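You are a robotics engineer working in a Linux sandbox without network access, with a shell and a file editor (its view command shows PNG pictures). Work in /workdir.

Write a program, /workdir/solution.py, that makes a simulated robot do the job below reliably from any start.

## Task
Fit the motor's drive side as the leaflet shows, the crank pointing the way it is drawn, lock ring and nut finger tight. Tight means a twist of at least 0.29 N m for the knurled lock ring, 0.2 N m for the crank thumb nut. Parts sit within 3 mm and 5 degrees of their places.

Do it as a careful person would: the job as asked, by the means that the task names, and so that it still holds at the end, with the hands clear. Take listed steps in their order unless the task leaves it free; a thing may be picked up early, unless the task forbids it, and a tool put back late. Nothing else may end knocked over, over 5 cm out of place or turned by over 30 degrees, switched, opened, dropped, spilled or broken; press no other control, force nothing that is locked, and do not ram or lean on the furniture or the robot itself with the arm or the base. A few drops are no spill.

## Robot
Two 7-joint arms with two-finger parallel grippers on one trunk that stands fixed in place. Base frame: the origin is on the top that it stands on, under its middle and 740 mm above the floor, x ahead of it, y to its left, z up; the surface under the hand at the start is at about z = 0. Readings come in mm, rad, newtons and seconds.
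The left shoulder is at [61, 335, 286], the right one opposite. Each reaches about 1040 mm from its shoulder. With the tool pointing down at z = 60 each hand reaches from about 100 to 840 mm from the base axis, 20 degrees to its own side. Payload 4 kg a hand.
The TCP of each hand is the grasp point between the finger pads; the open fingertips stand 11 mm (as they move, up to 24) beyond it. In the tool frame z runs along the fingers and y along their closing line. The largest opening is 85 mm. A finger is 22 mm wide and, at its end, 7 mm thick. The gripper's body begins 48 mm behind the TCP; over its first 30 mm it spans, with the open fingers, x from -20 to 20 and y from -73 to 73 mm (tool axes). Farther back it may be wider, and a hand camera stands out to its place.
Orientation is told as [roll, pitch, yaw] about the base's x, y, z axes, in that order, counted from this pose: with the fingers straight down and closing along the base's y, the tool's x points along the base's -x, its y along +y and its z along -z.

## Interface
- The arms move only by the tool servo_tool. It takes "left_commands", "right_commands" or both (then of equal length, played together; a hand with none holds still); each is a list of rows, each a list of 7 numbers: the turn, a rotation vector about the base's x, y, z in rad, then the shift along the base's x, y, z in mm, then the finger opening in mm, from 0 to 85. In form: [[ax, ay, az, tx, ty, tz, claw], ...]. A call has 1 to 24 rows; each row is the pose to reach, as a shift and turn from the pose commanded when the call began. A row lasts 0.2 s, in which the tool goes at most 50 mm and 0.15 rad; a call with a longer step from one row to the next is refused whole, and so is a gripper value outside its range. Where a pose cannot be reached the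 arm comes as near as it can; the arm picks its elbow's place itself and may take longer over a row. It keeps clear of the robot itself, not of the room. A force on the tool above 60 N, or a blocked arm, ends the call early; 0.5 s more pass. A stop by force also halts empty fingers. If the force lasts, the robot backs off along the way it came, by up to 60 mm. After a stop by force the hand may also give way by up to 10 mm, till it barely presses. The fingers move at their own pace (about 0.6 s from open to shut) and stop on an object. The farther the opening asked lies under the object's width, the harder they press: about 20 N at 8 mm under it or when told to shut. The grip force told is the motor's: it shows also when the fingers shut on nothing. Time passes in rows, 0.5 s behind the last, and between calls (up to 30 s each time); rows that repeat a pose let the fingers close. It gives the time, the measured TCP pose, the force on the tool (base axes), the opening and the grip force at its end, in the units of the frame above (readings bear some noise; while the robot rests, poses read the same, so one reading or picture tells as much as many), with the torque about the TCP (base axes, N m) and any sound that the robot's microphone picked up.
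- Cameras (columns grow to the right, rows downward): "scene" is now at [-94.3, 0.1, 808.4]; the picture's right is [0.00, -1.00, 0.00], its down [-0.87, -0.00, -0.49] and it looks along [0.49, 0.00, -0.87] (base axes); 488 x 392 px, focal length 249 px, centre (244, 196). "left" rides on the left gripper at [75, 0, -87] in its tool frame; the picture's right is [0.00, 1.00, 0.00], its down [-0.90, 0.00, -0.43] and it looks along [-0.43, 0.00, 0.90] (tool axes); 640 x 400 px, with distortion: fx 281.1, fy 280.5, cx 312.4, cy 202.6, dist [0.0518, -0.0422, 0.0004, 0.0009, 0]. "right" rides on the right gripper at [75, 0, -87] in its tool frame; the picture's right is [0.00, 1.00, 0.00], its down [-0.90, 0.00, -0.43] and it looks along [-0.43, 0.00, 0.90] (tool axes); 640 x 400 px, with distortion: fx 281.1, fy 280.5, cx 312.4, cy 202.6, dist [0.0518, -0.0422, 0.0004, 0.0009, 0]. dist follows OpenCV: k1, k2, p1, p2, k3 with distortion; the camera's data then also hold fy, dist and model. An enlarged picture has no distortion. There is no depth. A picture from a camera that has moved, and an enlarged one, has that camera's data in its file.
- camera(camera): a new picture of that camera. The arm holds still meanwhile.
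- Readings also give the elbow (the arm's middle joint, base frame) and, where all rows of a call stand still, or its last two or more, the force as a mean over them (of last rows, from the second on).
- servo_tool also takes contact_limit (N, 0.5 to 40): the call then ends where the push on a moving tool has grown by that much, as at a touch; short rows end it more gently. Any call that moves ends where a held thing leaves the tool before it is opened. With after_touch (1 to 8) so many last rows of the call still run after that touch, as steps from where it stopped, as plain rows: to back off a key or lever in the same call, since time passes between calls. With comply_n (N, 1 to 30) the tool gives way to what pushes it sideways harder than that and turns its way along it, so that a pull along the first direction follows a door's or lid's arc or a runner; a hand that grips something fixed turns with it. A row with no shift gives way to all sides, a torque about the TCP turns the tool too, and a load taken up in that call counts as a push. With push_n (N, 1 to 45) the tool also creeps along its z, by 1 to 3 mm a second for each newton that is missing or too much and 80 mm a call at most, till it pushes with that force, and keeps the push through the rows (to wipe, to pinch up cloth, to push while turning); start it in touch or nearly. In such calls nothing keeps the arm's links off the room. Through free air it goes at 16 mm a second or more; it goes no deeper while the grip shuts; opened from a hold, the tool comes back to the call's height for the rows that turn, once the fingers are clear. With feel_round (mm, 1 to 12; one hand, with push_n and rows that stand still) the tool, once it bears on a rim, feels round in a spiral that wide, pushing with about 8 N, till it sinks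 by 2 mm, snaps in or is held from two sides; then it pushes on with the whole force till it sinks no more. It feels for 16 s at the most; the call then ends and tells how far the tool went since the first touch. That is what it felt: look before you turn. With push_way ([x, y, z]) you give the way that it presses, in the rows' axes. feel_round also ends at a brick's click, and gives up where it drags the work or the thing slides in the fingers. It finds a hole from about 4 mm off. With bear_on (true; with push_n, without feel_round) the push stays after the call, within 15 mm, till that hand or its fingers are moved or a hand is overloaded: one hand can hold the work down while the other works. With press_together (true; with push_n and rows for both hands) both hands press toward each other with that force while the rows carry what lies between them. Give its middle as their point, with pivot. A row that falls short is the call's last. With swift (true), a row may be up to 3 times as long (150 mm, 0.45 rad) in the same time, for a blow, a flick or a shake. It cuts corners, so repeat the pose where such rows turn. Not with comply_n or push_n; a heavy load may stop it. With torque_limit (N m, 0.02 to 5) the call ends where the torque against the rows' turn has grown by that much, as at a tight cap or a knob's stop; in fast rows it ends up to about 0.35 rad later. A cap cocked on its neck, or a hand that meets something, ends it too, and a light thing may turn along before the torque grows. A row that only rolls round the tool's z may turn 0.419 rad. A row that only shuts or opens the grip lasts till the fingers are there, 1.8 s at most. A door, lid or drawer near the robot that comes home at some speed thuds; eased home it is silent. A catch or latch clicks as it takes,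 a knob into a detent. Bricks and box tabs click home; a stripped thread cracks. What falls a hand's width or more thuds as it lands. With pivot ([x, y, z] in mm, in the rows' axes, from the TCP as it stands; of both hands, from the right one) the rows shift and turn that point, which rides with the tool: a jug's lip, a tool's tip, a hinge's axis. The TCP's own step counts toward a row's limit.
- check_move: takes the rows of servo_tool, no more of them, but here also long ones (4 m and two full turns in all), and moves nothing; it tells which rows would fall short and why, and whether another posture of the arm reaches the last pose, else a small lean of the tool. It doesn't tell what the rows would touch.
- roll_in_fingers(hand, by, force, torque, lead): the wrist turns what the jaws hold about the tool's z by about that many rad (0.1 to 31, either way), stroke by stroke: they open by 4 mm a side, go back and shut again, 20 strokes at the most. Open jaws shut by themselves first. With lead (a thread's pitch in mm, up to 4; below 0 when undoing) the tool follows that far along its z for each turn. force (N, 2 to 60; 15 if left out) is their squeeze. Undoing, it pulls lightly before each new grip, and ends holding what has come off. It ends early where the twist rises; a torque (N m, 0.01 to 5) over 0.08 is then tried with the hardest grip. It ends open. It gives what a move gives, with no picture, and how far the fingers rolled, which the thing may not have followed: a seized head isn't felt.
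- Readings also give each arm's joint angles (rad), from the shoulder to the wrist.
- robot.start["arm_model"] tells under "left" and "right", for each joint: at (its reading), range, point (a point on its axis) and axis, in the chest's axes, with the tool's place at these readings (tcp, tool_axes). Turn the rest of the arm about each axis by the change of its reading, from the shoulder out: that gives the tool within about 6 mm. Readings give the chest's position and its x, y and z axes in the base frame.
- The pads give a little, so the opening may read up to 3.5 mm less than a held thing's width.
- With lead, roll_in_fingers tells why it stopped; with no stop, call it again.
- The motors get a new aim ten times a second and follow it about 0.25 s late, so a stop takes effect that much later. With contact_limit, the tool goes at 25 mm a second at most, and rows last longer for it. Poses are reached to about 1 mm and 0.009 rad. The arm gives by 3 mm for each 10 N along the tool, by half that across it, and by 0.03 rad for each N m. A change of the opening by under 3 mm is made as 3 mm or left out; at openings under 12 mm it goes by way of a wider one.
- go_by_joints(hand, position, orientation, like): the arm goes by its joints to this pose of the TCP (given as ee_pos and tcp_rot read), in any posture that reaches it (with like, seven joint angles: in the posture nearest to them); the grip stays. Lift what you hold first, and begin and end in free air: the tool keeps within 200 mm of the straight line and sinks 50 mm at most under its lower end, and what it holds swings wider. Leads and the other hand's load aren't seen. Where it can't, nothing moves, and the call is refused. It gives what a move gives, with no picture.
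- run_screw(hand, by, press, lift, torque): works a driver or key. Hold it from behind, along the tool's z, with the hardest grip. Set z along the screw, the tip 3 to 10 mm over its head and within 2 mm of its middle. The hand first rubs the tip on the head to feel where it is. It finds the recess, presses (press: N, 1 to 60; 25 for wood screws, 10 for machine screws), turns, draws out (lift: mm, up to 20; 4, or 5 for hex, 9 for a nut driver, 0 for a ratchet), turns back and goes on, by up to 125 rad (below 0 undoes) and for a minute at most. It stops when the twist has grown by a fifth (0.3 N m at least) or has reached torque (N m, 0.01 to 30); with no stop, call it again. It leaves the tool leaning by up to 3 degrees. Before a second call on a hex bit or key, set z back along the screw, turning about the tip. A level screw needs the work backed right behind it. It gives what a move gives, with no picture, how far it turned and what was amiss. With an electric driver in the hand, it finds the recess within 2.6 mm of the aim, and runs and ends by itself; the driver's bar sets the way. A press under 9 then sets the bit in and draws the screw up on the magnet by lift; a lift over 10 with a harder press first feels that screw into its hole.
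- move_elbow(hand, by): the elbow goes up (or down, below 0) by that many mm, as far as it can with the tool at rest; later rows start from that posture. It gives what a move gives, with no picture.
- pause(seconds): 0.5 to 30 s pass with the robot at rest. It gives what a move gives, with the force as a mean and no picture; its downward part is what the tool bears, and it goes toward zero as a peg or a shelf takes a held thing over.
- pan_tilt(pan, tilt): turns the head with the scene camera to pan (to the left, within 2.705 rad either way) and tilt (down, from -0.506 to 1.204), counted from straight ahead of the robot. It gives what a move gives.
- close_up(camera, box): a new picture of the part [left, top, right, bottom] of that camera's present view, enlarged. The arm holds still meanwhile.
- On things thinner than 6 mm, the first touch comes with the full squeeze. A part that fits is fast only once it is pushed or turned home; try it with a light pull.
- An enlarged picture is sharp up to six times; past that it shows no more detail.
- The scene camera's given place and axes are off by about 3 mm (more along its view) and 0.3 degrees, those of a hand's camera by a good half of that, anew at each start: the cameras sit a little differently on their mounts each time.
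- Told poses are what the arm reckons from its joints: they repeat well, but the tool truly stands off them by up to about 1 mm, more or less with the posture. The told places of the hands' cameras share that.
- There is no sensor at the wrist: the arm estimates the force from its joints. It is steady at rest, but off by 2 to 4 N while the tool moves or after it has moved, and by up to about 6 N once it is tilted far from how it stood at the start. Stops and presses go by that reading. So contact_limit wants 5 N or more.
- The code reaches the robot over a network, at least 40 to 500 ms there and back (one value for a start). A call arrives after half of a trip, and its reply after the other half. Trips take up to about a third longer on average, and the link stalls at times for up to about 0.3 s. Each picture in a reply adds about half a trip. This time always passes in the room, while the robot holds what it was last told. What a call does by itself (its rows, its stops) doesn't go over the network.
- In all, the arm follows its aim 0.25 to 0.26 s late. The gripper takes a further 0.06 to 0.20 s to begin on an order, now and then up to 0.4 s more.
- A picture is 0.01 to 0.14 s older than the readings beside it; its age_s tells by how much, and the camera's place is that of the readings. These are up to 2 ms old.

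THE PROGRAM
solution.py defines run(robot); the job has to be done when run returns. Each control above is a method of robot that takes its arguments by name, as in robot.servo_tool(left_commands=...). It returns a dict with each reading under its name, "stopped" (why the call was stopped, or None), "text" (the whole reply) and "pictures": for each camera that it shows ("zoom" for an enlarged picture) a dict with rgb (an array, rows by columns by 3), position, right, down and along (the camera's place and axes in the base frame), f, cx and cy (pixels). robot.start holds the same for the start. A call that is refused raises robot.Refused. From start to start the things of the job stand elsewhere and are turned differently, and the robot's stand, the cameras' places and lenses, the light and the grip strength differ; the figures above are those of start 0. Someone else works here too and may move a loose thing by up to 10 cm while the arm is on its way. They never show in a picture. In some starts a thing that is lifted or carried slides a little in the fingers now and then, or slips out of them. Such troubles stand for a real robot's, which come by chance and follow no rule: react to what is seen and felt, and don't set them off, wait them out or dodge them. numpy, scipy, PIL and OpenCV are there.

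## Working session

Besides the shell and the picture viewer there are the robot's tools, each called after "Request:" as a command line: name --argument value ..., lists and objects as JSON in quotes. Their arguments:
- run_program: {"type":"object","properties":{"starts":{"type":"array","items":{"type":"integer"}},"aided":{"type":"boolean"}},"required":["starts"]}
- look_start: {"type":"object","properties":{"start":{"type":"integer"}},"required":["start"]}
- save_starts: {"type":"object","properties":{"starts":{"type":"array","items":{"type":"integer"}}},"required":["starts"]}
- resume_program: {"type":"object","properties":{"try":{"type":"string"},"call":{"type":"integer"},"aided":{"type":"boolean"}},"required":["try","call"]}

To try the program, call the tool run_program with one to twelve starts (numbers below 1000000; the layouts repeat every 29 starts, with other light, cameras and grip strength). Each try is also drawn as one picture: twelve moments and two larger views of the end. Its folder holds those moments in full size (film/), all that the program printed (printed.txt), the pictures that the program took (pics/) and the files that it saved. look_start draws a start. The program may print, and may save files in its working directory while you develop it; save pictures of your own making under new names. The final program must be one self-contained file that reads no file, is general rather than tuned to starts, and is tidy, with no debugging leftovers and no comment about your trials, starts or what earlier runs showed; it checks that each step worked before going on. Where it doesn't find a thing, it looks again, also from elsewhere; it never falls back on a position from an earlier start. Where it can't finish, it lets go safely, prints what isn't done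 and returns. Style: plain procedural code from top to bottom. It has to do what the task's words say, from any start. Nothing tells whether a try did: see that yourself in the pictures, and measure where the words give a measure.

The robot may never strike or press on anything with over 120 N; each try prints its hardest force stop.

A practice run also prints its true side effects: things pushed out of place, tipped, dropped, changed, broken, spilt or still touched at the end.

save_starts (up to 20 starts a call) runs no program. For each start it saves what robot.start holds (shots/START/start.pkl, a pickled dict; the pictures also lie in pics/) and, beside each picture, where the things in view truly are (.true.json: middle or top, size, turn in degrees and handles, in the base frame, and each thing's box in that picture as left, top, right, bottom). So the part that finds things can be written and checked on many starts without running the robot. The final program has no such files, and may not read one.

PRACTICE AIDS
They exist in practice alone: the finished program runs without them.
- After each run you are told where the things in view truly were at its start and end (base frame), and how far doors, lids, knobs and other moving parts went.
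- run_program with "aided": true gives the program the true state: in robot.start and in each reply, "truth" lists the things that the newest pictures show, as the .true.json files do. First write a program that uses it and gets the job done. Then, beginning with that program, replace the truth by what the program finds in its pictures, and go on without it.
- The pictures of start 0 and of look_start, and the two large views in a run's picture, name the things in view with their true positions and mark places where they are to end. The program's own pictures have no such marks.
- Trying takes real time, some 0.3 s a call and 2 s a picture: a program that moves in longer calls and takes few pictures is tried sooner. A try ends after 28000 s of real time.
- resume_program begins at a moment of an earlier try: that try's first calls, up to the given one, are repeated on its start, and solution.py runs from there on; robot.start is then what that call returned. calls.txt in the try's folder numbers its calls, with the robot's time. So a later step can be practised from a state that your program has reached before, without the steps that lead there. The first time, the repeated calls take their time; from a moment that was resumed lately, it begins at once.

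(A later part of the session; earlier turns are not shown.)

```bash
cd /workdir && cat mk.sh && wc -l src/*.py && grep -n "def set_down" -A70 src/s6_job.py
```

```text
cd /workdir
cat src/s1_base.py src/s0_parts.py src/s2_pic.py src/s3_shape.py src/s3_fit.py src/s4_plan.py src/s5_find.py src/s6_job.py > body.py
if [ "$1" = final ]; then grep -v '^ *note(' body.py > solution.py; else cat body.py src/debug.py $1 > solution.py; fi
python3 -m py_compile solution.py && (python3 -m pyflakes solution.py 2>/dev/null; true)
   37 src/debug.py
   28 src/s0_parts.py
  242 src/s1_base.py
   52 src/s2_pic.py
  168 src/s3_fit.py
   90 src/s3_shape.py
  201 src/s4_plan.py
  228 src/s5_find.py
  505 src/s6_job.py
 1551 total
110:def set_down(hand):
111-    """Lay the held part on a free spot from which it can be taken squarely; from a slight tilt it settles by itself."""
112-    name, hold = now["held"][hand]
113-    blocks, outline = blocks_but(name), swept_hand(PARTS[name]["opening"])
114-    lean = swing_to(-np.linalg.inv(hold)[:3, 2])
115-    posture = turn(*-lean * max(0.0, 1 - 0.6 / max(np.linalg.norm(lean), 0.6)))
116-    posture = shift(z=-apply(posture, outline_of(name))[:, 2].min()) @ posture
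117-    choices = []
118-    for x in np.arange(130, 520, 30):
119-        for y in now["spindle"][1, 3] + np.arange(-450, 451, 30):
120-            for yaw in np.arange(8) * np.pi / 4:
121-                place = shift(x, y) @ turn(z=yaw)
122-                foot = apply(place, outline_of(name, 16))[::2]
123-                outlying = (np.abs(foot[:, :2] - [330, now["spindle"][1, 3]]) > [270, 490]).any()
124-                if outlying or np.ptp(ground(foot)) > 0 or distances(foot, blocks)[0].min() < 8:
125-                    continue
126-                place[2, 3] = ground(foot)[0]
127-                pose, again = place @ posture @ np.linalg.inv(hold), grip_pose(name, place, grip_spots(name)[0][0], 0.0)[0]
128-                cost = strain(hand, pose) + min(strain(each, again) for each in HANDS) + gap(pose, tool(hand)) / 6
129-                if cost < np.inf:
130-                    cost += crowding(apply(pose, outline), blocks) + crowding(apply(again, outline), blocks)
131-                    choices.append((cost + 10 * angle_gap(pose, tool(hand)), hand, shift(z=20) @ pose))
132-    _, above = first_way(choices, lambda above: line(above, shift(z=-20) @ above))
133-    note("set down", above, choices=len(choices))
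134-    feel_to(hand, shift(z=-23) @ above, 6)
135-    pose = tool(hand) @ hold
136-    now["places"][name] = shift(*pose[:2, 3], ground(pose[:3, 3])) @ turn(z=0 if PARTS[name]["tilt"] else yaw_of(pose))
137-    let_go(hand, PARTS[name]["opening"], 50)
138-
139-
140-def reach_across_to(hand, pose):
141-    """Bring a hand to a level pose that points at the other side; gives the upright pose from which it tilted."""
142-    upright = shift(*apply(pose, [0, 0, -140]) - [0, 0, 80]) @ turn(x=SIDE[hand] * np.pi / 2) @ shift(*-pose[:3, 3]) @ pose
143-    way = way_to(hand, upright)
144-    if not way:
145-        raise Trouble("the %s hand cannot reach across" % hand)
146-    follow(hand, way)
147-    tip_to(hand, pose)
148-    return upright
149-
150-
151-def turn_over(giver):
152-    """Pass the held part to the other hand, which takes it from the opposite side; tells which hand that is."""
153-    name, hold = now["held"][giver]
154-    taker, part = OTHER[giver], PARTS[name]
155-    offer = shift(400, now["spindle"][1, 3] + 30, 440) @ turn(x=-SIDE[giver] * np.pi / 2) @ turn(z=-SIDE[giver] * 1.45) @ DOWN
156-    beside = shift(np.sign(hold[0, 3] - 66) * 29) if name == "crank" else turn(z=SIDE[taker] * np.pi / 2)
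157-    through = part["height"] + 4 * (name == "nut")
158-    grip = offer @ shift(z=2 * hold[2, 3] - through) @ turn(x=np.pi) @ beside
159-    now["claw"][taker] = part["opening"] + 4
160-    park(taker)
161-    uprights = {giver: reach_across_to(giver, offer), taker: reach_across_to(taker, grip @ shift(z=-90))}
162-    note("offer", tool(giver), tool(taker), grip, elbows=[elbow_aside(giver), elbow_aside(taker)], q=now[giver + "_joint angles"], r=now[taker + "_joint angles"])
163-    if grips(giver, name) and arrives(taker, grip):
164-        set_claw(taker, part["width"] - 11)
165-    note("taken", opening=now[taker + "_opening"], force=now[taker + "_grasp_force"])
166-    leaver = giver if grips(taker, name) else taker
167-    if leaver == giver:
168-        now["held"][taker] = name, np.linalg.inv(tool(taker)) @ tool(giver) @ hold @ shift(z=through) @ turn(x=np.pi)
169-    set_claw(leaver, part["opening"] + 4)
170-    now["held"][leaver] = None
171-    move(leaver, tool(leaver) @ shift(z=-90), 15)
172-    for hand in (leaver, OTHER[leaver]):
173-        tip_to(hand, uprights[hand])
174-    if leaver == taker:
175-        raise Trouble("the %s hand did not get the %s" % (taker, name))
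176-    return taker
177-
178-
179-# ---------------------------------------------------------------- fitting
180-
```

```bash
cd /workdir && cat src/s1_base.py src/s0_parts.py src/s2_pic.py src/s3_shape.py
```

```text
import cv2
import numpy as np
from scipy.spatial.transform import Rotation

HANDS = ("left", "right")
SIDE = {"left": 1, "right": -1}
OTHER = {"left": "right", "right": "left"}
DOWN = np.diag([-1.0, 1.0, -1.0, 1.0])
UPPER_ARM, FOREARM, WRIST = 421.0, 314.0, 310.0
FINGER_HALF = 11.0

now = {}


class Trouble(Exception):
    """A step that did not work."""


# ---------------------------------------------------------------- frames

def shift(x=0.0, y=0.0, z=0.0):
    frame = np.eye(4)
    frame[:3, 3] = x, y, z
    return frame


def turn(x=0.0, y=0.0, z=0.0):
    frame = np.eye(4)
    frame[:3, :3] = Rotation.from_rotvec([x, y, z]).as_matrix()
    return frame


def apply(frame, points):
    return np.asarray(points, float) @ frame[:3, :3].T + frame[:3, 3]


def turn_between(start, end):
    return Rotation.from_matrix(end[:3, :3] @ start[:3, :3].T).as_rotvec()


def swing_to(axis):
    """The shortest turn that takes the upright to this axis, as a rotation vector."""
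    sine = np.hypot(axis[0], axis[1])
    return np.array([-axis[1], axis[0], 0.0]) * np.arctan2(sine, axis[2]) / max(sine, 1e-9)


def tilt_of(frame):
    return np.arccos(np.clip(abs(frame[2, 2]), 0, 1))


def yaw_of(frame):
    level = turn(*-swing_to(frame[:3, 2])) @ frame
    return np.arctan2(level[1, 0], level[0, 0])


def gap(one, other):
    return np.linalg.norm(one[:3, 3] - other[:3, 3])


def angle_gap(one, other):
    return np.linalg.norm(turn_between(one, other))


def wrap(angle, period=2 * np.pi):
    return (angle + period / 2) % period - period / 2


# ---------------------------------------------------------------- the arms

def call(control, **arguments):
    try:
        reply = getattr(now["robot"], control)(**arguments)
    except now["robot"].Refused as refusal:
        raise Trouble("%s was refused: %s" % (control, refusal)) from None
    now.update(reply)
    return reply


def tool(hand):
    frame = shift(*now[hand + "_ee_pos"])
    frame[:3, :3] = Rotation.from_euler("xyz", now[hand + "_tcp_rot"]).as_matrix()
    return frame @ DOWN


def shoulder(hand):
    points = np.array(now["arm_model"][hand]["point"])
    return np.array([points[0, 0], points[0, 1], points[1, 2]]) + now["chest position"]


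def tip_reach(opening):
    """How far the fingertips stand beyond the TCP."""
    return np.interp(opening, [10, 27, 40, 55, 70, 85], [24.2, 23.6, 22.4, 20.0, 16.1, 10.9])


def to_polar(hand, pose):
    """Wrist radius and bearing about the shoulder, TCP height, wrist roll and the tool's lean."""
    out = apply(pose, [0, 0, -WRIST]) - shoulder(hand)
    bearing = np.arctan2(out[1], out[0])
    roll = wrap(yaw_of(pose @ DOWN) - bearing - np.pi)
    return np.array([np.hypot(out[0], out[1]), bearing, pose[2, 3], roll, *swing_to(-pose[:3, 2])[:2]])


def from_polar(hand, polar):
    radius, bearing, height, roll, lean_x, lean_y = polar
    pose = turn(lean_x, lean_y) @ turn(z=roll + bearing + np.pi) @ DOWN
    wrist = shoulder(hand)[:2] + radius * np.array([np.cos(bearing), np.sin(bearing)])
    pose[:3, 3] = *(wrist + WRIST * pose[:2, 2]), height
    return pose


def present_polar(hand):
    polar = to_polar(hand, tool(hand))
    by_joint = -SIDE[hand] * now[hand + "_joint angles"][6]
    polar[3] = by_joint + wrap(polar[3] - by_joint)
    return polar


def line(start, end, step=30.0):
    """Poses along the straight way between two poses, without the first."""
    way, spin = end[:3, 3] - start[:3, 3], turn_between(start, end)
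    count = int(max(1, np.ceil(np.linalg.norm(way) / step), np.ceil(np.linalg.norm(spin) / 0.12)))
    poses = []
    for share in np.arange(1, count + 1) / count:
        pose = turn(*spin * share) @ start
        pose[:3, 3] = start[:3, 3] + way * share
        poses.append(pose)
    return poses


def arc(hand, start, end, step=35.0):
    """Poses along a way round the shoulder, on which the wrist never winds past its stop."""
    marks = [from_polar(hand, start + (end - start) * share) for share in np.linspace(0, 1, 9)]
    length, spin = max(map(gap, marks, marks[1:])), max(map(angle_gap, marks, marks[1:]))
    count = int(max(1, np.ceil(8 * length / step), np.ceil(8 * spin / 0.13)))
    return [from_polar(hand, start + (end - start) * (k + 1) / count) for k in range(count)]


def rows_for(hand, poses):
    here, rows, last = tool(hand), [], np.zeros(3)
    for pose in poses:
        spin = turn_between(here, pose)
        last = spin if np.linalg.norm(spin - last) < np.pi else spin * (1 - 2 * np.pi / np.linalg.norm(spin))
        rows.append([*map(float, last), *map(float, pose[:3, 3] - here[:3, 3]), now["claw"][hand]])
    return rows


def in_reach(hand, poses):
    picks = np.unique(np.linspace(0, len(poses) - 1, 24).round().astype(int))
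    try:
        reply = now["robot"].check_move(**{hand + "_commands": rows_for(hand, [poses[k] for k in picks])})
    except now["robot"].Refused:
        return False
    note("check " + str([value for key, value in reply.items() if "fall short" in key])[:200]) if any("fall short" in key for key in reply) else 0
    return not any("fall short" in key for key in reply)


def servo(hand, poses, **options):
    """One call along these poses. Tells why it was stopped, if it was."""
    return call("servo_tool", **{hand + "_commands": rows_for(hand, poses)}, **options)["stopped"]


def wall_room(point):
    """How far a point lies from the wall at the bench's right end."""
    return SIDE_WALL - apply(np.linalg.inv(now["spindle"]), point)[0]


def follow(hand, poses):
    """Go along poses; near the wall in short stretches, between which an elbow that has wandered is raised."""
    first = True
    while poses:
        if wall_room(now[hand + "_elbow"]) < 190 and SIDE[hand] * elbow_aside(hand) > 20:
            call("move_elbow", hand=hand, by=120)
            note("elbow raised", elbow=now[hand + "_elbow"], aside=elbow_aside(hand))
        lively = wall_room(shoulder(hand)) < 260 or abs(elbow_aside(hand)) > 100
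        count = int(np.clip((wall_room(now[hand + "_elbow"]) - 100) / (30 if lively else 8), 4, 20))
        batch, poses = poses[:count], poses[count:]
        stopped = servo(hand, batch if first else line(tool(hand), batch[0], 45.0)[:4] + batch[1:])
        if stopped:
            raise Trouble("the %s arm was stopped: %s" % (hand, stopped))
        if gap(tool(hand), batch[-1]) > 12:
            raise Trouble("the %s arm fell short" % hand)
        first = False


def move(hand, pose, step=30.0):
    follow(hand, line(tool(hand), pose, step))


def set_claw(hand, opening):
    now["claw"][hand] = float(opening)
    servo(hand, [tool(hand)])


def route(hand, pose, height):
    """Three legs of poses: up to a height, round to over a pose, and down to it."""
    start, end = present_polar(hand), to_polar(hand, pose)
    high_start, high_end = start.copy(), end.copy()
    high_start[2], high_end[2] = max(start[2], height), max(end[2], height)
    return [arc(hand, a, b) if np.abs(a - b).max() > 1e-6 else []
            for a, b in ((start, high_start), (high_start, high_end), (high_end, end))]


def upright_joints(hand, pose):
    """Joint angles near which the elbow stands straight over the line from shoulder to wrist."""
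    radius, bearing, _, roll = to_polar(hand, pose)[:4]
    rise = apply(pose, [0, 0, -WRIST])[2] - shoulder(hand)[2]
    span = np.hypot(radius, rise)
    bend = np.arccos(np.clip((span ** 2 - UPPER_ARM ** 2 - FOREARM ** 2) / (2 * UPPER_ARM * FOREARM), -1, 1))
    lift = np.arctan2(radius, rise) - np.arctan2(FOREARM * np.sin(bend), UPPER_ARM + FOREARM * np.cos(bend))
    return [-SIDE[hand] * bearing, lift, 0.0, bend, 0.0, np.pi - lift - bend, -SIDE[hand] * roll]


def elbow_aside(hand):
    bearing = to_polar(hand, tool(hand))[1]
    out = np.array(now[hand + "_elbow"]) - shoulder(hand)
    return out[1] * np.cos(bearing) - out[0] * np.sin(bearing)


def by_joints(hand, pose):
    try:
        call("go_by_joints", hand=hand, position=pose[:3, 3].tolist(),
             orientation=Rotation.from_matrix((pose @ DOWN)[:3, :3]).as_euler("xyz").tolist(),
             like=[float(angle) for angle in upright_joints(hand, pose)])
    except Trouble:
        note("joints refused", tool(hand), pose)
        call("move_elbow", hand=hand, by=100)


def raise_elbow(hand):
    """Bring an elbow that has wandered sideways back up, with the empty hand high."""
    if abs(elbow_aside(hand)) > (60 if wall_room(now[hand + "_elbow"]) > 170 else 15):
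        by_joints(hand, tool(hand))


def tip_to(hand, pose):
    """Tilt the tool far over, in short stretches between which the elbow is raised again."""
    for step in line(tool(hand), pose)[1:-1:2] + [pose]:
        move(hand, step)
        if abs(elbow_aside(hand)) > 40:
            call("move_elbow", hand=hand, by=100)



BOARD_TOP, PLATE_TOP, HEX_TOP, THREAD_TOP, SHAFT_TOP, SQUARE_TOP, STUD_TOP = 9.0, 127.0, 163.0, 177.0, 187.0, 202.4, 216.0
LOOK_BACK, OVER_SPINDLE, LOWEST_OVER_STUD, SIDE_WALL, BACK_WALL = 120.0, 262.0, 170.0, 635.0, 305.0
SPOKED = ("chainring", "guard")
FINDING_ORDER = ("chainring", "guard", "lock ring", "seal", "nut", "bush", "crank", "spacer")
THREADS = {"lock ring": {"pitch": 1.0, "twist": 0.29}, "nut": {"pitch": 1.25, "twist": 0.2}}

# The parts in the leaflet's order, in mm. seat: the underside's height when fitted; entry: where its close fit begins.
# face, tint: radius and colour of the top face; tilt: how far a ring may tip over an edge, 0 for parts that have a heading.
# width, opening: of the fingers in and before the grip; tips, grip top: the heights between which they may hold it.
PARTS = {
    "seal": {"seat": 127.5, "entry": HEX_TOP, "radius": 26.0, "height": 9.0, "face": 23.7, "tint": (0.67, -0.32), "tilt": 0.4,
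             "width": 24.0, "opening": 64.0, "tips": 0.8, "grip top": 9.0},
    "spacer": {"seat": 136.0, "entry": HEX_TOP, "radius": 26.0, "height": 9.0, "face": 23.7, "tint": (0.0, 0.0), "tilt": 0.4,
               "width": 52.0, "opening": 64.0, "tips": 0.8, "grip top": 9.0},
    "chainring": {"seat": 131.5, "entry": HEX_TOP - 13, "radius": 75.0, "height": 23.0, "face": 24.5, "tint": (-0.74, 0.62), "tilt": 0.0,
                  "width": 55.9, "opening": 66.0, "tips": 14.5, "grip top": 23.0},
    "guard": {"seat": 143.0, "entry": HEX_TOP - 12, "radius": 82.0, "height": 22.0, "face": 24.5, "tint": (0.0, 0.0), "tilt": 0.0,
              "width": 55.9, "opening": 66.0, "tips": 14.5, "grip top": 22.0},
    "lock ring": {"seat": 165.5, "entry": THREAD_TOP, "radius": 23.5, "height": 11.0, "face": 19.5, "tint": (1.45, -0.11), "tilt": 0.4,
                  "width": 46.4, "opening": 59.0, "tips": 1.5, "grip top": 11.0},
    "bush": {"seat": 177.5, "entry": SHAFT_TOP, "radius": 14.0, "height": 9.0, "face": 11.7, "tint": (0.27, -0.95), "tilt": 0.6,
             "width": 28.0, "opening": 41.0, "tips": 0.8, "grip top": 9.0},
    "crank": {"seat": 186.8, "entry": SQUARE_TOP, "radius": 17.5, "length": 152.0, "height": 18.0, "face": 13.0, "tint": (0.0, 0.0), "tilt": 0.0,
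              "width": 25.5, "opening": 39.0, "tips": 1.0, "grip top": 16.0},
    "nut": {"seat": 205.0, "entry": STUD_TOP, "radius": 13.5, "height": 14.0, "face": 9.0, "tint": (-0.74, 0.62), "tilt": 0.8,
            "width": 27.6, "opening": 40.0, "tips": 3.0, "grip top": 14.0},
}

# ---------------------------------------------------------------- pictures

def project(picture, points):
    """Pixel columns and rows of points; whole numbers are the pixels' middles."""
    rays = np.asarray(points, float) - picture["position"]
    depth = np.maximum(rays @ picture["along"], 1.0)
    x, y = rays @ picture["right"] / depth, rays @ picture["down"] / depth
    if picture.get("dist") is not None:
        square = np.minimum(x * x + y * y, 2.0)
        bulge = 1 + picture["dist"][0] * square + picture["dist"][1] * square ** 2
        x, y = x * bulge, y * bulge
    return np.stack([picture["cx"] + picture["f"] * x, picture["cy"] + picture.get("fy", picture["f"]) * y], -1) - 0.5


def lens_of(camera):
    """Where a camera is and how it sees, without taking a picture."""
    lens = dict(now["lenses"][camera])
    if camera in HANDS:
        ride = tool(camera) @ np.linalg.inv(now["start tools"][camera])
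        lens["position"] = apply(ride, lens["position"])
        for axis in ("right", "down", "along"):
            lens[axis] = ride[:3, :3] @ lens[axis]
    return lens


def look(camera, points):
    """An enlarged picture that takes in these points, as far as the camera sees them."""
    lens = lens_of(camera)
    size = np.array(lens["rgb"].shape[1::-1], float)
    pixels = np.clip(project(lens, points), 0, size)
    low, high = pixels.min(0), pixels.max(0)
    half = size / 2 * np.clip(((high - low) / size).max(), 1 / 6, 1)
    middle = np.clip((low + high) / 2, half, size - half)
    box = [int(round(edge)) for edge in (*(middle - half), *(middle + half))]
    picture = dict(call("close_up", camera=camera, box=box)["pictures"]["zoom"])
    axes = tool(camera)[:3, :3] if camera in HANDS else np.eye(3)
    picture["position"] = picture["position"] + axes @ now["camera error"][camera]
    if camera in HANDS:
        picture["fingers"] = np.zeros(picture["rgb"].shape[:2], np.uint8)
        for finger in apply(tool(camera), hand_points(now[camera + "_opening"])[:24]).reshape(2, 12, 3):
            cv2.fillConvexPoly(picture["fingers"], cv2.convexHull(project(picture, finger).astype(np.int32)), 1)
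    note(pic=picture, cam=camera)
    return picture


def drum(middle, radius, low, high):
    """Points round an upright drum."""
    angles = np.arange(12) * np.pi / 6
    return np.array([[middle[0] + radius * np.cos(a), middle[1] + radius * np.sin(a), z]
                     for a in angles for z in (low, high)])


# ---------------------------------------------------------------- shapes, as the edges that a camera sees

def shape(points=np.zeros((0, 3)), tangents=np.zeros((0, 3)), solids=()):
    return {"points": np.asarray(points, float), "tangents": np.asarray(tangents, float), "solids": list(solids)}


def joined(*shapes):
    return shape(np.vstack([each["points"] for each in shapes]), np.vstack([each["tangents"] for each in shapes]),
                 [solid for each in shapes for solid in each["solids"]])


def placed(frame, each):
    back = np.linalg.inv(frame)
    return shape(apply(frame, each["points"]), each["tangents"] @ frame[:3, :3].T,
                 [(solid[0] @ back, *solid[1:]) for solid in each["solids"]])


def around(count, each):
    return joined(*[placed(turn(z=2 * np.pi * k / count), each) for k in range(count)])


def stroke(start, end, count):
    start, way = np.array(start, float), np.subtract(end, start)
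    return shape(start + np.outer((np.arange(count) + 0.5) / count, way), np.tile(way / np.linalg.norm(way), (count, 1)))


def bow(radius, z, first, last, count):
    angles = np.radians(first + (last - first) * (np.arange(count) + 0.5) / count)
    cos, sin = np.cos(angles), np.sin(angles)
    return shape(np.column_stack([radius * cos, radius * sin, np.full(count, z)]), np.column_stack([-sin, cos, 0 * cos]))


def mirrored(each):
    return joined(each, placed(np.diag([1.0, -1.0, 1.0, 1.0]), each))


def rim(radius, z, sides=0):
    """A circle, or a polygon with a flat towards x at this distance from its middle."""
    if not sides:
        return bow(radius, z, 0, 360, 12 * int(np.clip(radius // 5 + 2, 1 if radius < 3.5 else 2, 8)))
    half = 0.9 * radius * np.tan(np.pi / sides)
    return around(sides, stroke((radius, -half, z), (radius, half, z), 8))


def solid(outer, low, high, sides=0, inner=0.0, inner_sides=0):
    """A prism that hides the edges behind it."""
    return shape(solids=[(np.eye(4), outer, sides, inner, inner_sides, low, high)])


def post(radius, low, high, sides=0, bevel=0.0):
    return joined(rim(radius - bevel, high, sides), rim(radius, low, sides), solid(radius - bevel, low, high, sides))


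def tube(outer, inner, low, high, sides=0, bevel=0.0):
    return joined(rim(outer - bevel, high), rim(outer, low), rim(inner, high, sides), rim(inner, low, sides),
                  solid(outer - max(bevel, 0), low, high, 0, inner, sides))


def spoked(hub_low, hub_top, inner, spoke_root, spoke_end):
    spokes = around(6, joined(mirrored(stroke(spoke_root, spoke_end, 8)), bow(inner, 1.5, 9, 51, 12)))
    return joined(tube(27.35, 18.85, hub_low, hub_top, sides=6), spokes)


def motor_shape():
    plate = joined(bow(66.0, 123.8, -103, 103, 48), placed(shift(-62.2), bow(51.6, 123.8, 103, 257, 24)),
                   mirrored(stroke((-15.3, 64.2, 123.8), (-74.2, 50.2, 123.8), 12)))
    screws = [placed(shift(x, y), rim(2.75, 128.7)) for x, y in ((50.5, 29.1), (10.1, 57.4), (-80.4, 39.6))]
    return joined(plate, mirrored(joined(*screws)), post(20.95, 127, 133.6), post(17.77, 133.6, HEX_TOP, sides=6),
                  post(16.3, HEX_TOP, THREAD_TOP), post(8.95, THREAD_TOP, SHAFT_TOP),
                  post(6.22, SHAFT_TOP, SQUARE_TOP, sides=4), post(4.0, SQUARE_TOP, STUD_TOP - 1), rim(2.95, STUD_TOP))


TOOTH = joined(mirrored(stroke((72.25, 2.55, 1.5), (73.25, 2.15, 1.5), 1)), bow(68.9, 1.5, 4.9, 5.1, 1))
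SHAPES = {
    "motor": motor_shape(),
    "seal": tube(26.03, 21.33, 0.65, 8.65, bevel=0.4),
    "spacer": tube(26.03, 21.33, 0.65, 8.7, bevel=0.57),
    "chainring": joined(spoked(13.1, 22.9, 61.4, (31, 7.6, 13.2), (58.4, 5.8, 3.0)), around(36, TOOTH),
                        solid(68, 0, 1.5, inner=61.5)),
    "guard": joined(spoked(12.3, 21.7, 65.9, (31, 8.35, 13.4), (62.9, 6.35, 4.3)), rim(82.1, 1.3),
                    solid(82, 0, 1.3, inner=66)),
    "lock ring": tube(23.2, 16.7, 0.1, 10.75),
    "bush": tube(13.97, 9.55, 0.5, 8.9, bevel=0.26),
    "crank": joined(tube(17.65, 6.6, 0.8, 17.2, sides=4), bow(16.25, 18, 0, 360, 24),
                    placed(shift(151.8), joined(rim(12.7, 16), rim(6.7, 16))),
                    mirrored(joined(stroke((20, 13.7, 14), (134, 10.4, 14), 20), stroke((20, 11.3, 16), (134, 8, 16), 8)))),
    "nut": joined(tube(13.65, 4.47, 3.9, 13.7), rim(4.47, 0)),
}
```

```bash
cd /workdir && cat src/s3_fit.py src/s4_plan.py
```

```text
# ---------------------------------------------------------------- fitting shapes to pictures

def reach_across(points, sides):
    radius = np.hypot(points[..., 0], points[..., 1])
    return radius * np.cos(wrap(np.arctan2(points[..., 1], points[..., 0]), 2 * np.pi / sides)) if sides else radius


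def hidden(points, eye, solids):
    """Which points have a solid between them and the eye."""
    rays = eye - points
    gone = np.zeros(len(points), bool)
    for frame, outer, sides, inner, inner_sides, low, high in solids:
        start, way = apply(frame, points), rays @ frame[:3, :3].T
        rise = np.where(np.abs(way[:, 2]) < 1e-6, 1e-6, way[:, 2])
        ends = np.clip((np.array([[low + 0.1], [high - 0.1]]) - start[:, 2]) / rise, 0, 1)
        shares = ends[0] + np.linspace(0, 1, 7)[:, None] * (ends[1] - ends[0])
        samples = start + shares[..., None] * way
        inside = reach_across(samples, sides) < outer - 0.1
        if inner:
            inside &= reach_across(samples, inner_sides) > inner + 0.1
        gone |= inside.any(0) & (ends[0] != ends[1])
    return gone


def contrast(picture):
    """The picture's colour gradients, as the parts xx, xy and yy of their products, against the grain."""
    if "contrast" not in picture:
        smooth = cv2.GaussianBlur(np.log(picture["rgb"].astype(np.float32) + 25), (0, 0), 1.0)
        dx, dy = cv2.Sobel(smooth, -1, 1, 0) / 8, cv2.Sobel(smooth, -1, 0, 1) / 8
        products = np.dstack([(dx * dx).mean(2), (dx * dy).mean(2), (dy * dy).mean(2)])
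        grain = np.percentile(np.sqrt(products[..., 0] + products[..., 2]), 40)
        picture["contrast"] = products / np.float32(2.2 * grain + 0.002) ** 2
    return picture["contrast"]


def sample(image, pixels):
    pixels = pixels.astype(np.float32)
    return cv2.remap(image, pixels[..., 0], pixels[..., 1], cv2.INTER_LINEAR)


def seen_edges(picture, model, pose):
    """The points of a shape that the camera can see, and their tangents, in the shape's own frame."""
    each = placed(pose, model)
    pixels = project(picture, each["points"])
    keep = ((pixels > 3) & (pixels < np.array(picture["rgb"].shape[1::-1]) - 4)).all(1)
    keep &= ~hidden(each["points"], picture["position"], each["solids"] + picture.get("screens", []))
    if "fingers" in picture:
        keep &= sample(picture["fingers"], pixels[None])[0] == 0
    return model["points"][keep], model["tangents"][keep]


def drawn(picture, edges, pose):
    """Places in space, pixels and the pixels' normals of edge points."""
    points = apply(pose, edges[0])
    pixels = project(picture, points)
    along = project(picture, points + 0.1 * edges[1] @ pose[:3, :3].T) - pixels
    return points, pixels, along[:, ::-1] * [1, -1] / np.maximum(np.linalg.norm(along, axis=1, keepdims=True), 1e-9)


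def pixels_per_mm(picture, point):
    return picture["f"] / max((point - picture["position"]) @ picture["along"], 20.0)


def nearest_edges(picture, pixels, normals, spread):
    """For each point the likeliest sharp edge along its normal: how many pixels off, and how sure."""
    reach = int(2.5 * spread) + 5
    offsets = np.arange(-reach, reach + 1.0)
    products = sample(contrast(picture), pixels[:, None] + offsets[:, None] * normals[:, None])
    cos2, sin2 = normals[:, :1] ** 2 - normals[:, 1:] ** 2, 2 * normals[:, :1] * normals[:, 1:]
    aligned = (products[..., 0] - products[..., 2]) * cos2 + 2 * products[..., 1] * sin2
    strength = np.sqrt(np.maximum(2.5 * aligned - 1.5 * (products[..., 0] + products[..., 2]), 0))
    before, middle, after = strength[:, 2:-4], strength[:, 3:-3], strength[:, 4:-2]
    sharp = np.maximum(middle - 0.8 * np.minimum(strength[:, :-6], strength[:, 6:]), 0)
    sure = np.where((middle >= before) & (middle > after), sharp ** 2 / (sharp ** 2 + 1) * (0.8 + 0.2 * sharp / (sharp + 6)), 0)
    off = offsets[3:-3] + np.clip((after - before) / np.maximum(2 * (2 * middle - before - after), 1e-6), -0.5, 0.5)
    sure = sure * np.exp(-0.5 * (off / spread) ** 2)
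    best = sure.argmax(1)[:, None]
    return np.take_along_axis(off, best, 1)[:, 0], np.take_along_axis(sure, best, 1)[:, 0]


def refine(pictures, model, pose, doubt, spreads=(1.5, 1.0, 0.7, 0.5, 0.35, 0.25, 0.25), prior=None):
    """Draw a shape onto the pictures' edges. doubt: how far it may be from the prior, in mm and rad, by its axes.

    Gives the pose and the share of the shape's edges that lie on edges of the pictures.
    """
    prior = pose if prior is None else prior
    axes = np.kron(np.eye(2), prior[:3, :3])
    stiffness = axes @ np.diag(1 / np.square(doubt)) @ axes.T
    for count, spread in enumerate(spreads):
        if count % 3 == 0:
            edges = [seen_edges(picture, model, pose) for picture in pictures]
        weights = stiffness.copy()
        pull = stiffness @ np.concatenate([prior[:3, 3] - pose[:3, 3], turn_between(pose, prior)])
        shares = []
        for picture, seen in zip(pictures, edges):
            if len(seen[0]) < 12:
                continue
            points, pixels, normals = drawn(picture, seen, pose)
            scale = pixels_per_mm(picture, points.mean(0))
            off, sure = nearest_edges(picture, pixels, normals, np.hypot(spread * scale, 0.7))
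            slope = np.column_stack([((project(picture, points + step) - pixels) * normals).sum(1) for step in np.eye(3)])
            slope = np.hstack([slope, np.cross(points - pose[:3, 3], slope)])
            trust = sure * 40 / len(sure) / np.hypot(0.5 * spread * scale, 0.4) ** 2
            weights += slope.T @ (slope * trust[:, None])
            pull += slope.T @ (off * trust)
            shares.append(sure.mean() * min(1.0, len(sure) / (0.3 * len(model["points"]))))
        if not shares:
            return pose, 0.0
        step = np.linalg.solve(weights, pull)
        pose = shift(*pose[:3, 3] + step[:3]) @ turn(*step[3:]) @ shift(*-pose[:3, 3]) @ pose
    return pose, float(np.mean(shares))


def edge_field(picture):
    """Thin, sharp edges as complex numbers: their sureness, turned by twice their normal's angle."""
    if "field" not in picture:
        xx, xy, yy = np.moveaxis(contrast(picture), 2, 0)
        doubled = xx - yy + 2j * xy
        strength = np.sqrt(np.abs(doubled))
        normal = np.dstack([np.cos(np.angle(doubled) / 2), np.sin(np.angle(doubled) / 2)])
        grid = np.dstack(np.meshgrid(np.arange(xx.shape[1]), np.arange(xx.shape[0])))
        beside = {step: sample(strength, grid + step * normal) for step in (-3, -1, 1, 3)}
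        sharp = np.maximum(strength - 0.8 * np.minimum(beside[-3], beside[3]), 0)
        sure = np.where((strength >= beside[-1]) & (strength > beside[1]), sharp ** 2 / (sharp ** 2 + 1), 0)
        sure *= (0.7 + 0.3 * sharp / (sharp + 6)) / np.abs(normal).max(2)
        picture["field"] = (np.dstack([doubled.real, doubled.imag]) * (sure / (strength ** 2 + 1e-6))[..., None]).astype(np.float32)
    return picture["field"]


def slide(picture, model, poses, reach, blur=0.8, heed=1.0):
    """Slide each pose across the picture by up to reach mm; gives (score, pose) where it matches best."""
    scale = pixels_per_mm(picture, apply(poses[0], model["points"].mean(0)))
    shrink = min(1.0, 1.1 / (blur * scale))
    field = cv2.GaussianBlur(edge_field(picture) * np.float32(heed), (0, 0), blur * scale) * np.float32(2.5 * blur * scale)
    field = cv2.resize(field, None, fx=shrink, fy=shrink, interpolation=cv2.INTER_LINEAR)
    steps = int(reach * scale * shrink) + 1
    field = np.pad(field, ((steps + 1, steps + 1), (steps + 1, steps + 1), (0, 0)))
    found = []
    for pose in poses:
        edges = seen_edges(picture, model, pose)
        if len(edges[0]) < 12:
            continue
        points, pixels, normals = drawn(picture, edges, pose)
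        column, row = np.round((pixels + 0.5) * shrink + 0.5).astype(int).T
        stencil = np.zeros((np.ptp(row) + 1, np.ptp(column) + 1, 2), np.float32)
        np.add.at(stencil, (row - row.min(), column - column.min()),
                  np.column_stack([normals[:, 0] ** 2 - normals[:, 1] ** 2, 2 * normals[:, 0] * normals[:, 1]]))
        window = field[row.min():row.max() + 2 * steps + 1, column.min():column.max() + 2 * steps + 1]
        _, score, _, place = cv2.minMaxLoc(cv2.matchTemplate(window, stencil, cv2.TM_CCORR))
        middle = points.mean(0)
        goal = on_level(picture, project(picture, middle) + (np.array(place) - steps) / shrink, middle[2])
        found.append((score / max(len(row), 0.3 * len(model["points"])), shift(*goal - middle) @ pose))
    return sorted(found, key=lambda pair: -pair[0])


def on_level(picture, pixel, height):
    """The point at this height that an enlarged picture shows at this pixel."""
    ray = (picture["along"] + (pixel[0] + 0.5 - picture["cx"]) / picture["f"] * picture["right"]
           + (pixel[1] + 0.5 - picture["cy"]) / picture.get("fy", picture["f"]) * picture["down"])
    return picture["position"] + ray * (height - picture["position"][2]) / min(ray[2], -1e-3)


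def match(picture, model, poses, reach, doubt, best=6):
    """The pose near one of these that fits the picture best, and its share of matched edges."""
    fits = [refine([picture], model, pose, doubt) for _, pose in slide(picture, model, poses, reach)[:best]]
    return max(fits, key=lambda fit: fit[1], default=(poses[0], 0.0))


# ---------------------------------------------------------------- choosing a grip

def hand_points(opening):
    """Points on the outside of the fingers, the gripper's body, the camera and the wrist, in the tool frame."""
    tip, gap = tip_reach(opening), opening / 2
    points = [(x, side * y, z) for side in (-1, 1) for x in (-FINGER_HALF, 0, FINGER_HALF)
              for y, z in ((gap, tip), (gap + 7, tip), (gap + 9, tip - 22), (gap + 22, tip - 42))]
    points += [(x, y, z) for x in (-20, 20) for y in (-73, -36, 0, 36, 73) for z in (-48, -78)]
    points += [(x, y, z) for x, z in ((55, -78), (95, -95), (105, -120), (85, -170)) for y in (-24, 24)]
    points += [(52 * np.cos(a), 52 * np.sin(a), z) for a in np.arange(12) * np.pi / 6 for z in (-80, -150, -230, -320)]
    return np.array(points)


def block(frame, half_x, half_y, radius, top):
    """An upright obstacle: a rectangle with a rounded margin, up to a height."""
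    return frame[0, 3], frame[1, 3], yaw_of(frame), half_x, half_y, radius, top


def motor_blocks():
    spindle = now["spindle"]
    blocks = [block(spindle @ shift(-30), 95, 70, 0, 30), block(spindle @ shift(-70), 50, 68, 0, 48),
              block(spindle, 0, 0, 85 if "chainring" in now["fitted"] else 27, 166), block(spindle, 0, 0, 18, STUD_TOP)]
    blocks += [block(spindle @ shift(-back), 0, 0, 66.5 - back / 8, PLATE_TOP) for back in (0, 21, 42, 63)]
    return blocks + [part_block("crank", spindle @ shift(z=PARTS["crank"]["seat"]))] * ("crank" in now["fitted"])


def room_blocks():
    """The leaflet, the two walls, the head's post and the arms' feet."""
    spindle = now["spindle"]
    return ([block(spindle @ shift(-295, 220), 230, 85, 0, 270), block(spindle @ shift(SIDE_WALL + 60), 100, 900, 0, 2000),
             block(spindle @ shift(0, BACK_WALL + 100), 1200, 100, 0, 2000), block(shift(-30), 50, 10, 35, 900)]
            + [block(shift(*shoulder(hand)), 0, 0, 55, 350) for hand in HANDS])


def part_block(name, pose):
    part = PARTS[name]
    half = part.get("length", 0) / 2
    top = apply(pose, [[0, 0, part["height"]], [2 * half, 0, part["height"]]])[:, 2].max()
    return block(pose @ shift(half, 0, part["height"] / 2), half, 0, part["radius"], top + part["radius"] * tilt_of(pose))


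def blocks_but(name):
    others = [part_block(other, pose) for other, pose in now["places"].items() if other != name]
    return motor_blocks() + room_blocks() + others


def distances(points, blocks):
    """From each point to each obstacle: beside it, and above it."""
    x, y, yaw, half_x, half_y, radius, top = np.array(blocks).T
    dx, dy = points[..., 0, None] - x, points[..., 1, None] - y
    along = np.abs(dx * np.cos(yaw) + dy * np.sin(yaw)) - half_x
    across = np.abs(dy * np.cos(yaw) - dx * np.sin(yaw)) - half_y
    beside = np.hypot(np.maximum(along, 0), np.maximum(across, 0)) + np.minimum(np.maximum(along, across), 0)
    return beside - radius, points[..., 2, None] - top


def clearance(points, blocks):
    return np.maximum(*distances(points, blocks)).min()


def board_block():
    return block(now["spindle"] @ shift(-25, -30), 360, 135, 0, BOARD_TOP)


def ground(points):
    """The height of the bench or the board under points, with a margin round the board."""
    return np.where(distances(points, [board_block()])[0][..., 0] < 2.0, BOARD_TOP, 0.0)


def grip_spots(name):
    """Frames on a part's underside at which the fingers can take it, and what each costs."""
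    if name == "crank":
        return [(shift(along, 0, 7) @ turn(z=yaw) @ turn(x=slant) @ shift(z=-7),
                 abs(along - 66) / 2 + 100 * abs(slant) + (0 if 55 < along < 90 and yaw == slant == 0 else 60))
                for along in (66, 80, 45, 105, 28, 125) for yaw in (0, np.pi) for slant in (0, -0.17, 0.17, -0.3, 0.3)]
    return [(turn(z=yaw), 0) for yaw in np.radians(np.arange(0, 360, 30 if name in SPOKED else 15))]


def grip_pose(name, pose, spot, lean):
    """The tool's pose for a grip that leans about the closing line, and how far the ground holds it up."""
    part = PARTS[name]
    rise = part["grip top"] - part["tips"] - 1
    slope = max(abs(np.tan(lean)), 1e-6)
    far_side = min(rise / slope, 2 * FINGER_HALF / np.cos(lean) - rise * slope)
    aside = np.sign(lean) * (FINGER_HALF * np.cos(lean) - (far_side - rise * slope) / 2)
    grip = (pose @ spot @ shift(-aside, 0, part["tips"] + FINGER_HALF * abs(np.sin(lean))) @ turn(y=lean) @ DOWN
            @ shift(z=-tip_reach(part["width"])))
    shut, spread = (apply(grip, hand_points(part[state])[:24]) for state in ("width", "opening"))
    raised = max(0.0, (ground(shut) + 0.8 - shut[:, 2]).max(), (ground(spread) - 1.0 - spread[:, 2]).max())
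    return shift(z=raised) @ grip, raised


def strain(hand, pose):
    """A cost for how near a pose lies to the ends of the arm's reach or to the other arm; infinite beyond them."""
    span = np.linalg.norm(apply(pose, [0, 0, -WRIST]) - shoulder(hand))
    _, bearing, _, roll = to_polar(hand, pose)[:4]
    beside_other = np.linalg.norm(pose[:2, 3] - shoulder(OTHER[hand])[:2])
    elbow = shoulder(hand) + UPPER_ARM * np.sin(upright_joints(hand, pose)[1]) * np.array([np.cos(bearing), np.sin(bearing), 0])
    if not 250 < span < 720 or abs(roll) > 2.8 or abs(bearing) > 2.4 or beside_other < 170 or wall_room(elbow) < 135:
        return np.inf
    return (max(0, 285 - span) / 2 + max(0, span - 450) / 20 + 25 * max(0, abs(roll) - 1.9) + abs(roll) + max(0, 190 - wall_room(elbow))
            + max(0, 260 - beside_other) / 2 + max(0, -SIDE[hand] * pose[1, 3] - 170) / 2 + 2 * angle_gap(tool(hand), pose))


def crowding(points, blocks):
    """A cost for how near the hand comes to obstacles; infinite if it meets one before the fingers' last stretch, made by feel."""
    fingers, rest = points[:24], points[24:]
    room = min(clearance(rest, blocks), 3 * (rest[:, 2] - ground(rest)).min())
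    if room < 1:
        return np.inf
    room = min(room, clearance(fingers, blocks))
    return 12 * max(0, 9 - room) + 0.3 * max(0, 40 - room)


def swept_hand(opening):
    outline = hand_points(opening)
    return np.vstack([outline - [0, 0, back] for back in (0, 25, 60, LOOK_BACK)])


def grip_choices(name, pose):
    """Ways to take a part, as (cost, hand, tool pose)."""
    part = PARTS[name]
    blocks, outline = blocks_but(name), swept_hand(part["opening"])
    choices = []
    for spot, spot_cost in grip_spots(name):
        for lean in np.radians([0, -12, 12, -24, 24, -36, 36, -46, 46, -58, 58, -70, 70]):
            grip, raised = grip_pose(name, pose, spot, lean)
            if tilt_of(grip) > 0.85 or raised > part["grip top"] - part["tips"] - 3:
                continue
            cost = max(spot_cost, 60 * (lean != 0)) + 25 * abs(lean) + 25 * tilt_of(grip) + 8 * raised + 30 * abs(grip[2, 1])
            cost += crowding(apply(grip, outline), blocks)
            for hand in HANDS if cost < np.inf else ():
                total = cost + max(strain(hand, grip), strain(hand, grip @ shift(z=-LOOK_BACK)))
                total += sum(25 * (grip[:3, 2] @ failed[:3, 2] > 0.99) + 25 * (hand == used and angle_gap(grip, failed) < 0.4)
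                             for used, failed in now["failed grips"] if gap(grip, failed) < 15)
                choices.append((total, hand, grip))
    return choices


def outline_of(name, margin=0.0):
    """Points round a part, in its own frame."""
    part = PARTS[name]
    stations = np.linspace(0, part["length"], 5) if "length" in part else [0]
    return np.vstack([drum((x, 0), part["radius"] + margin, 0, part["height"]) for x in stations])


def way_to(hand, pose, then=()):
    """A way to a pose, as low as may be, that the arm can go and on which hand and load touch nothing; or None."""
    name, hold = now["held"][hand] or (None, None)
    outline = hand_points(max(now["claw"][hand], now[hand + "_opening"]))
    outline = np.vstack([outline, apply(hold, outline_of(name))]) if name else outline
    blocks = blocks_but(name) + [block(np.eye(4), 2000, 2000, 0, BOARD_TOP)]
    least = min(clearance(apply(end, outline), blocks) for end in (tool(hand), pose))
    for height in (40, 70, 100, 140, 200, 270, 330, 400):
        up, over, down = route(hand, pose, height)
        ends = [clearance(apply(end, outline), blocks) for end in ((up or [tool(hand)])[-1], (over or [pose])[-1])]
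        rooms = [clearance(apply(step, outline), blocks) for step in over]
        short = gap(tool(hand), pose) < 15 and angle_gap(tool(hand), pose) < 0.1
        sparing = height >= 200 or max(height, tool(hand)[2, 3], pose[2, 3]) < 70
        if short or min(rooms + ends) > (min(18, max(min(ends), 4) - 1) if sparing else 18):
            if all(clearance(apply(step, outline), blocks) > min(least, 3) - 2 for step in up + down):
                if in_reach(hand, up + over + down + [pose] + list(then)):
                    return up + over + down + [pose]
    return None


def first_way(choices, then=lambda pose: ()):
    """Go to the cheapest of these (cost, hand, pose) that a way leads to; tells which it was."""
    refused = []
    for _, hand, pose in sorted((choice for choice in choices if choice[0] < np.inf), key=lambda choice: choice[0]):
        if len(refused) < 25 and not any(hand == used and angle_gap(pose, other) < 0.2 and gap(pose, other) < 30
                                         for used, other in refused):
            park(OTHER[hand])
            way = way_to(hand, pose, then(pose))
            if way:
                follow(hand, way)
                return hand, pose
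            refused.append((hand, pose))
    note("no way", finite=sum(choice[0] < np.inf for choice in choices), refused=len(refused))
    raise Trouble("no way leads there")


def park(hand):
    """Bring a hand high up to its own side; next to the wall, far enough forward to keep the elbow off it."""
    y = SIDE[hand] * max(SIDE[hand] * now["spindle"][1, 3] + 340, 290)
    spots = [(330, y), (400, y)] if wall_room(shoulder(hand)) > 200 else [(480, y + 100)]
    poses = [shift(*spot, 380) @ turn(z=yaw * SIDE[hand] * np.pi / 2) @ DOWN for spot in spots for yaw in (1, -1)]
    if min(gap(tool(hand), pose) for pose in poses) < 15:
        return
    for pose in sorted(poses, key=lambda pose: pose[0, 3] + abs(to_polar(hand, pose)[3] - present_polar(hand)[3])):
        way = way_to(hand, pose)
        if way:
            follow(hand, way)
            break
    else:
        servo(hand, line(tool(hand), shift(z=max(0, 380 - tool(hand)[2, 3])) @ tool(hand)))
        by_joints(hand, poses[0])
    raise_elbow(hand)
```

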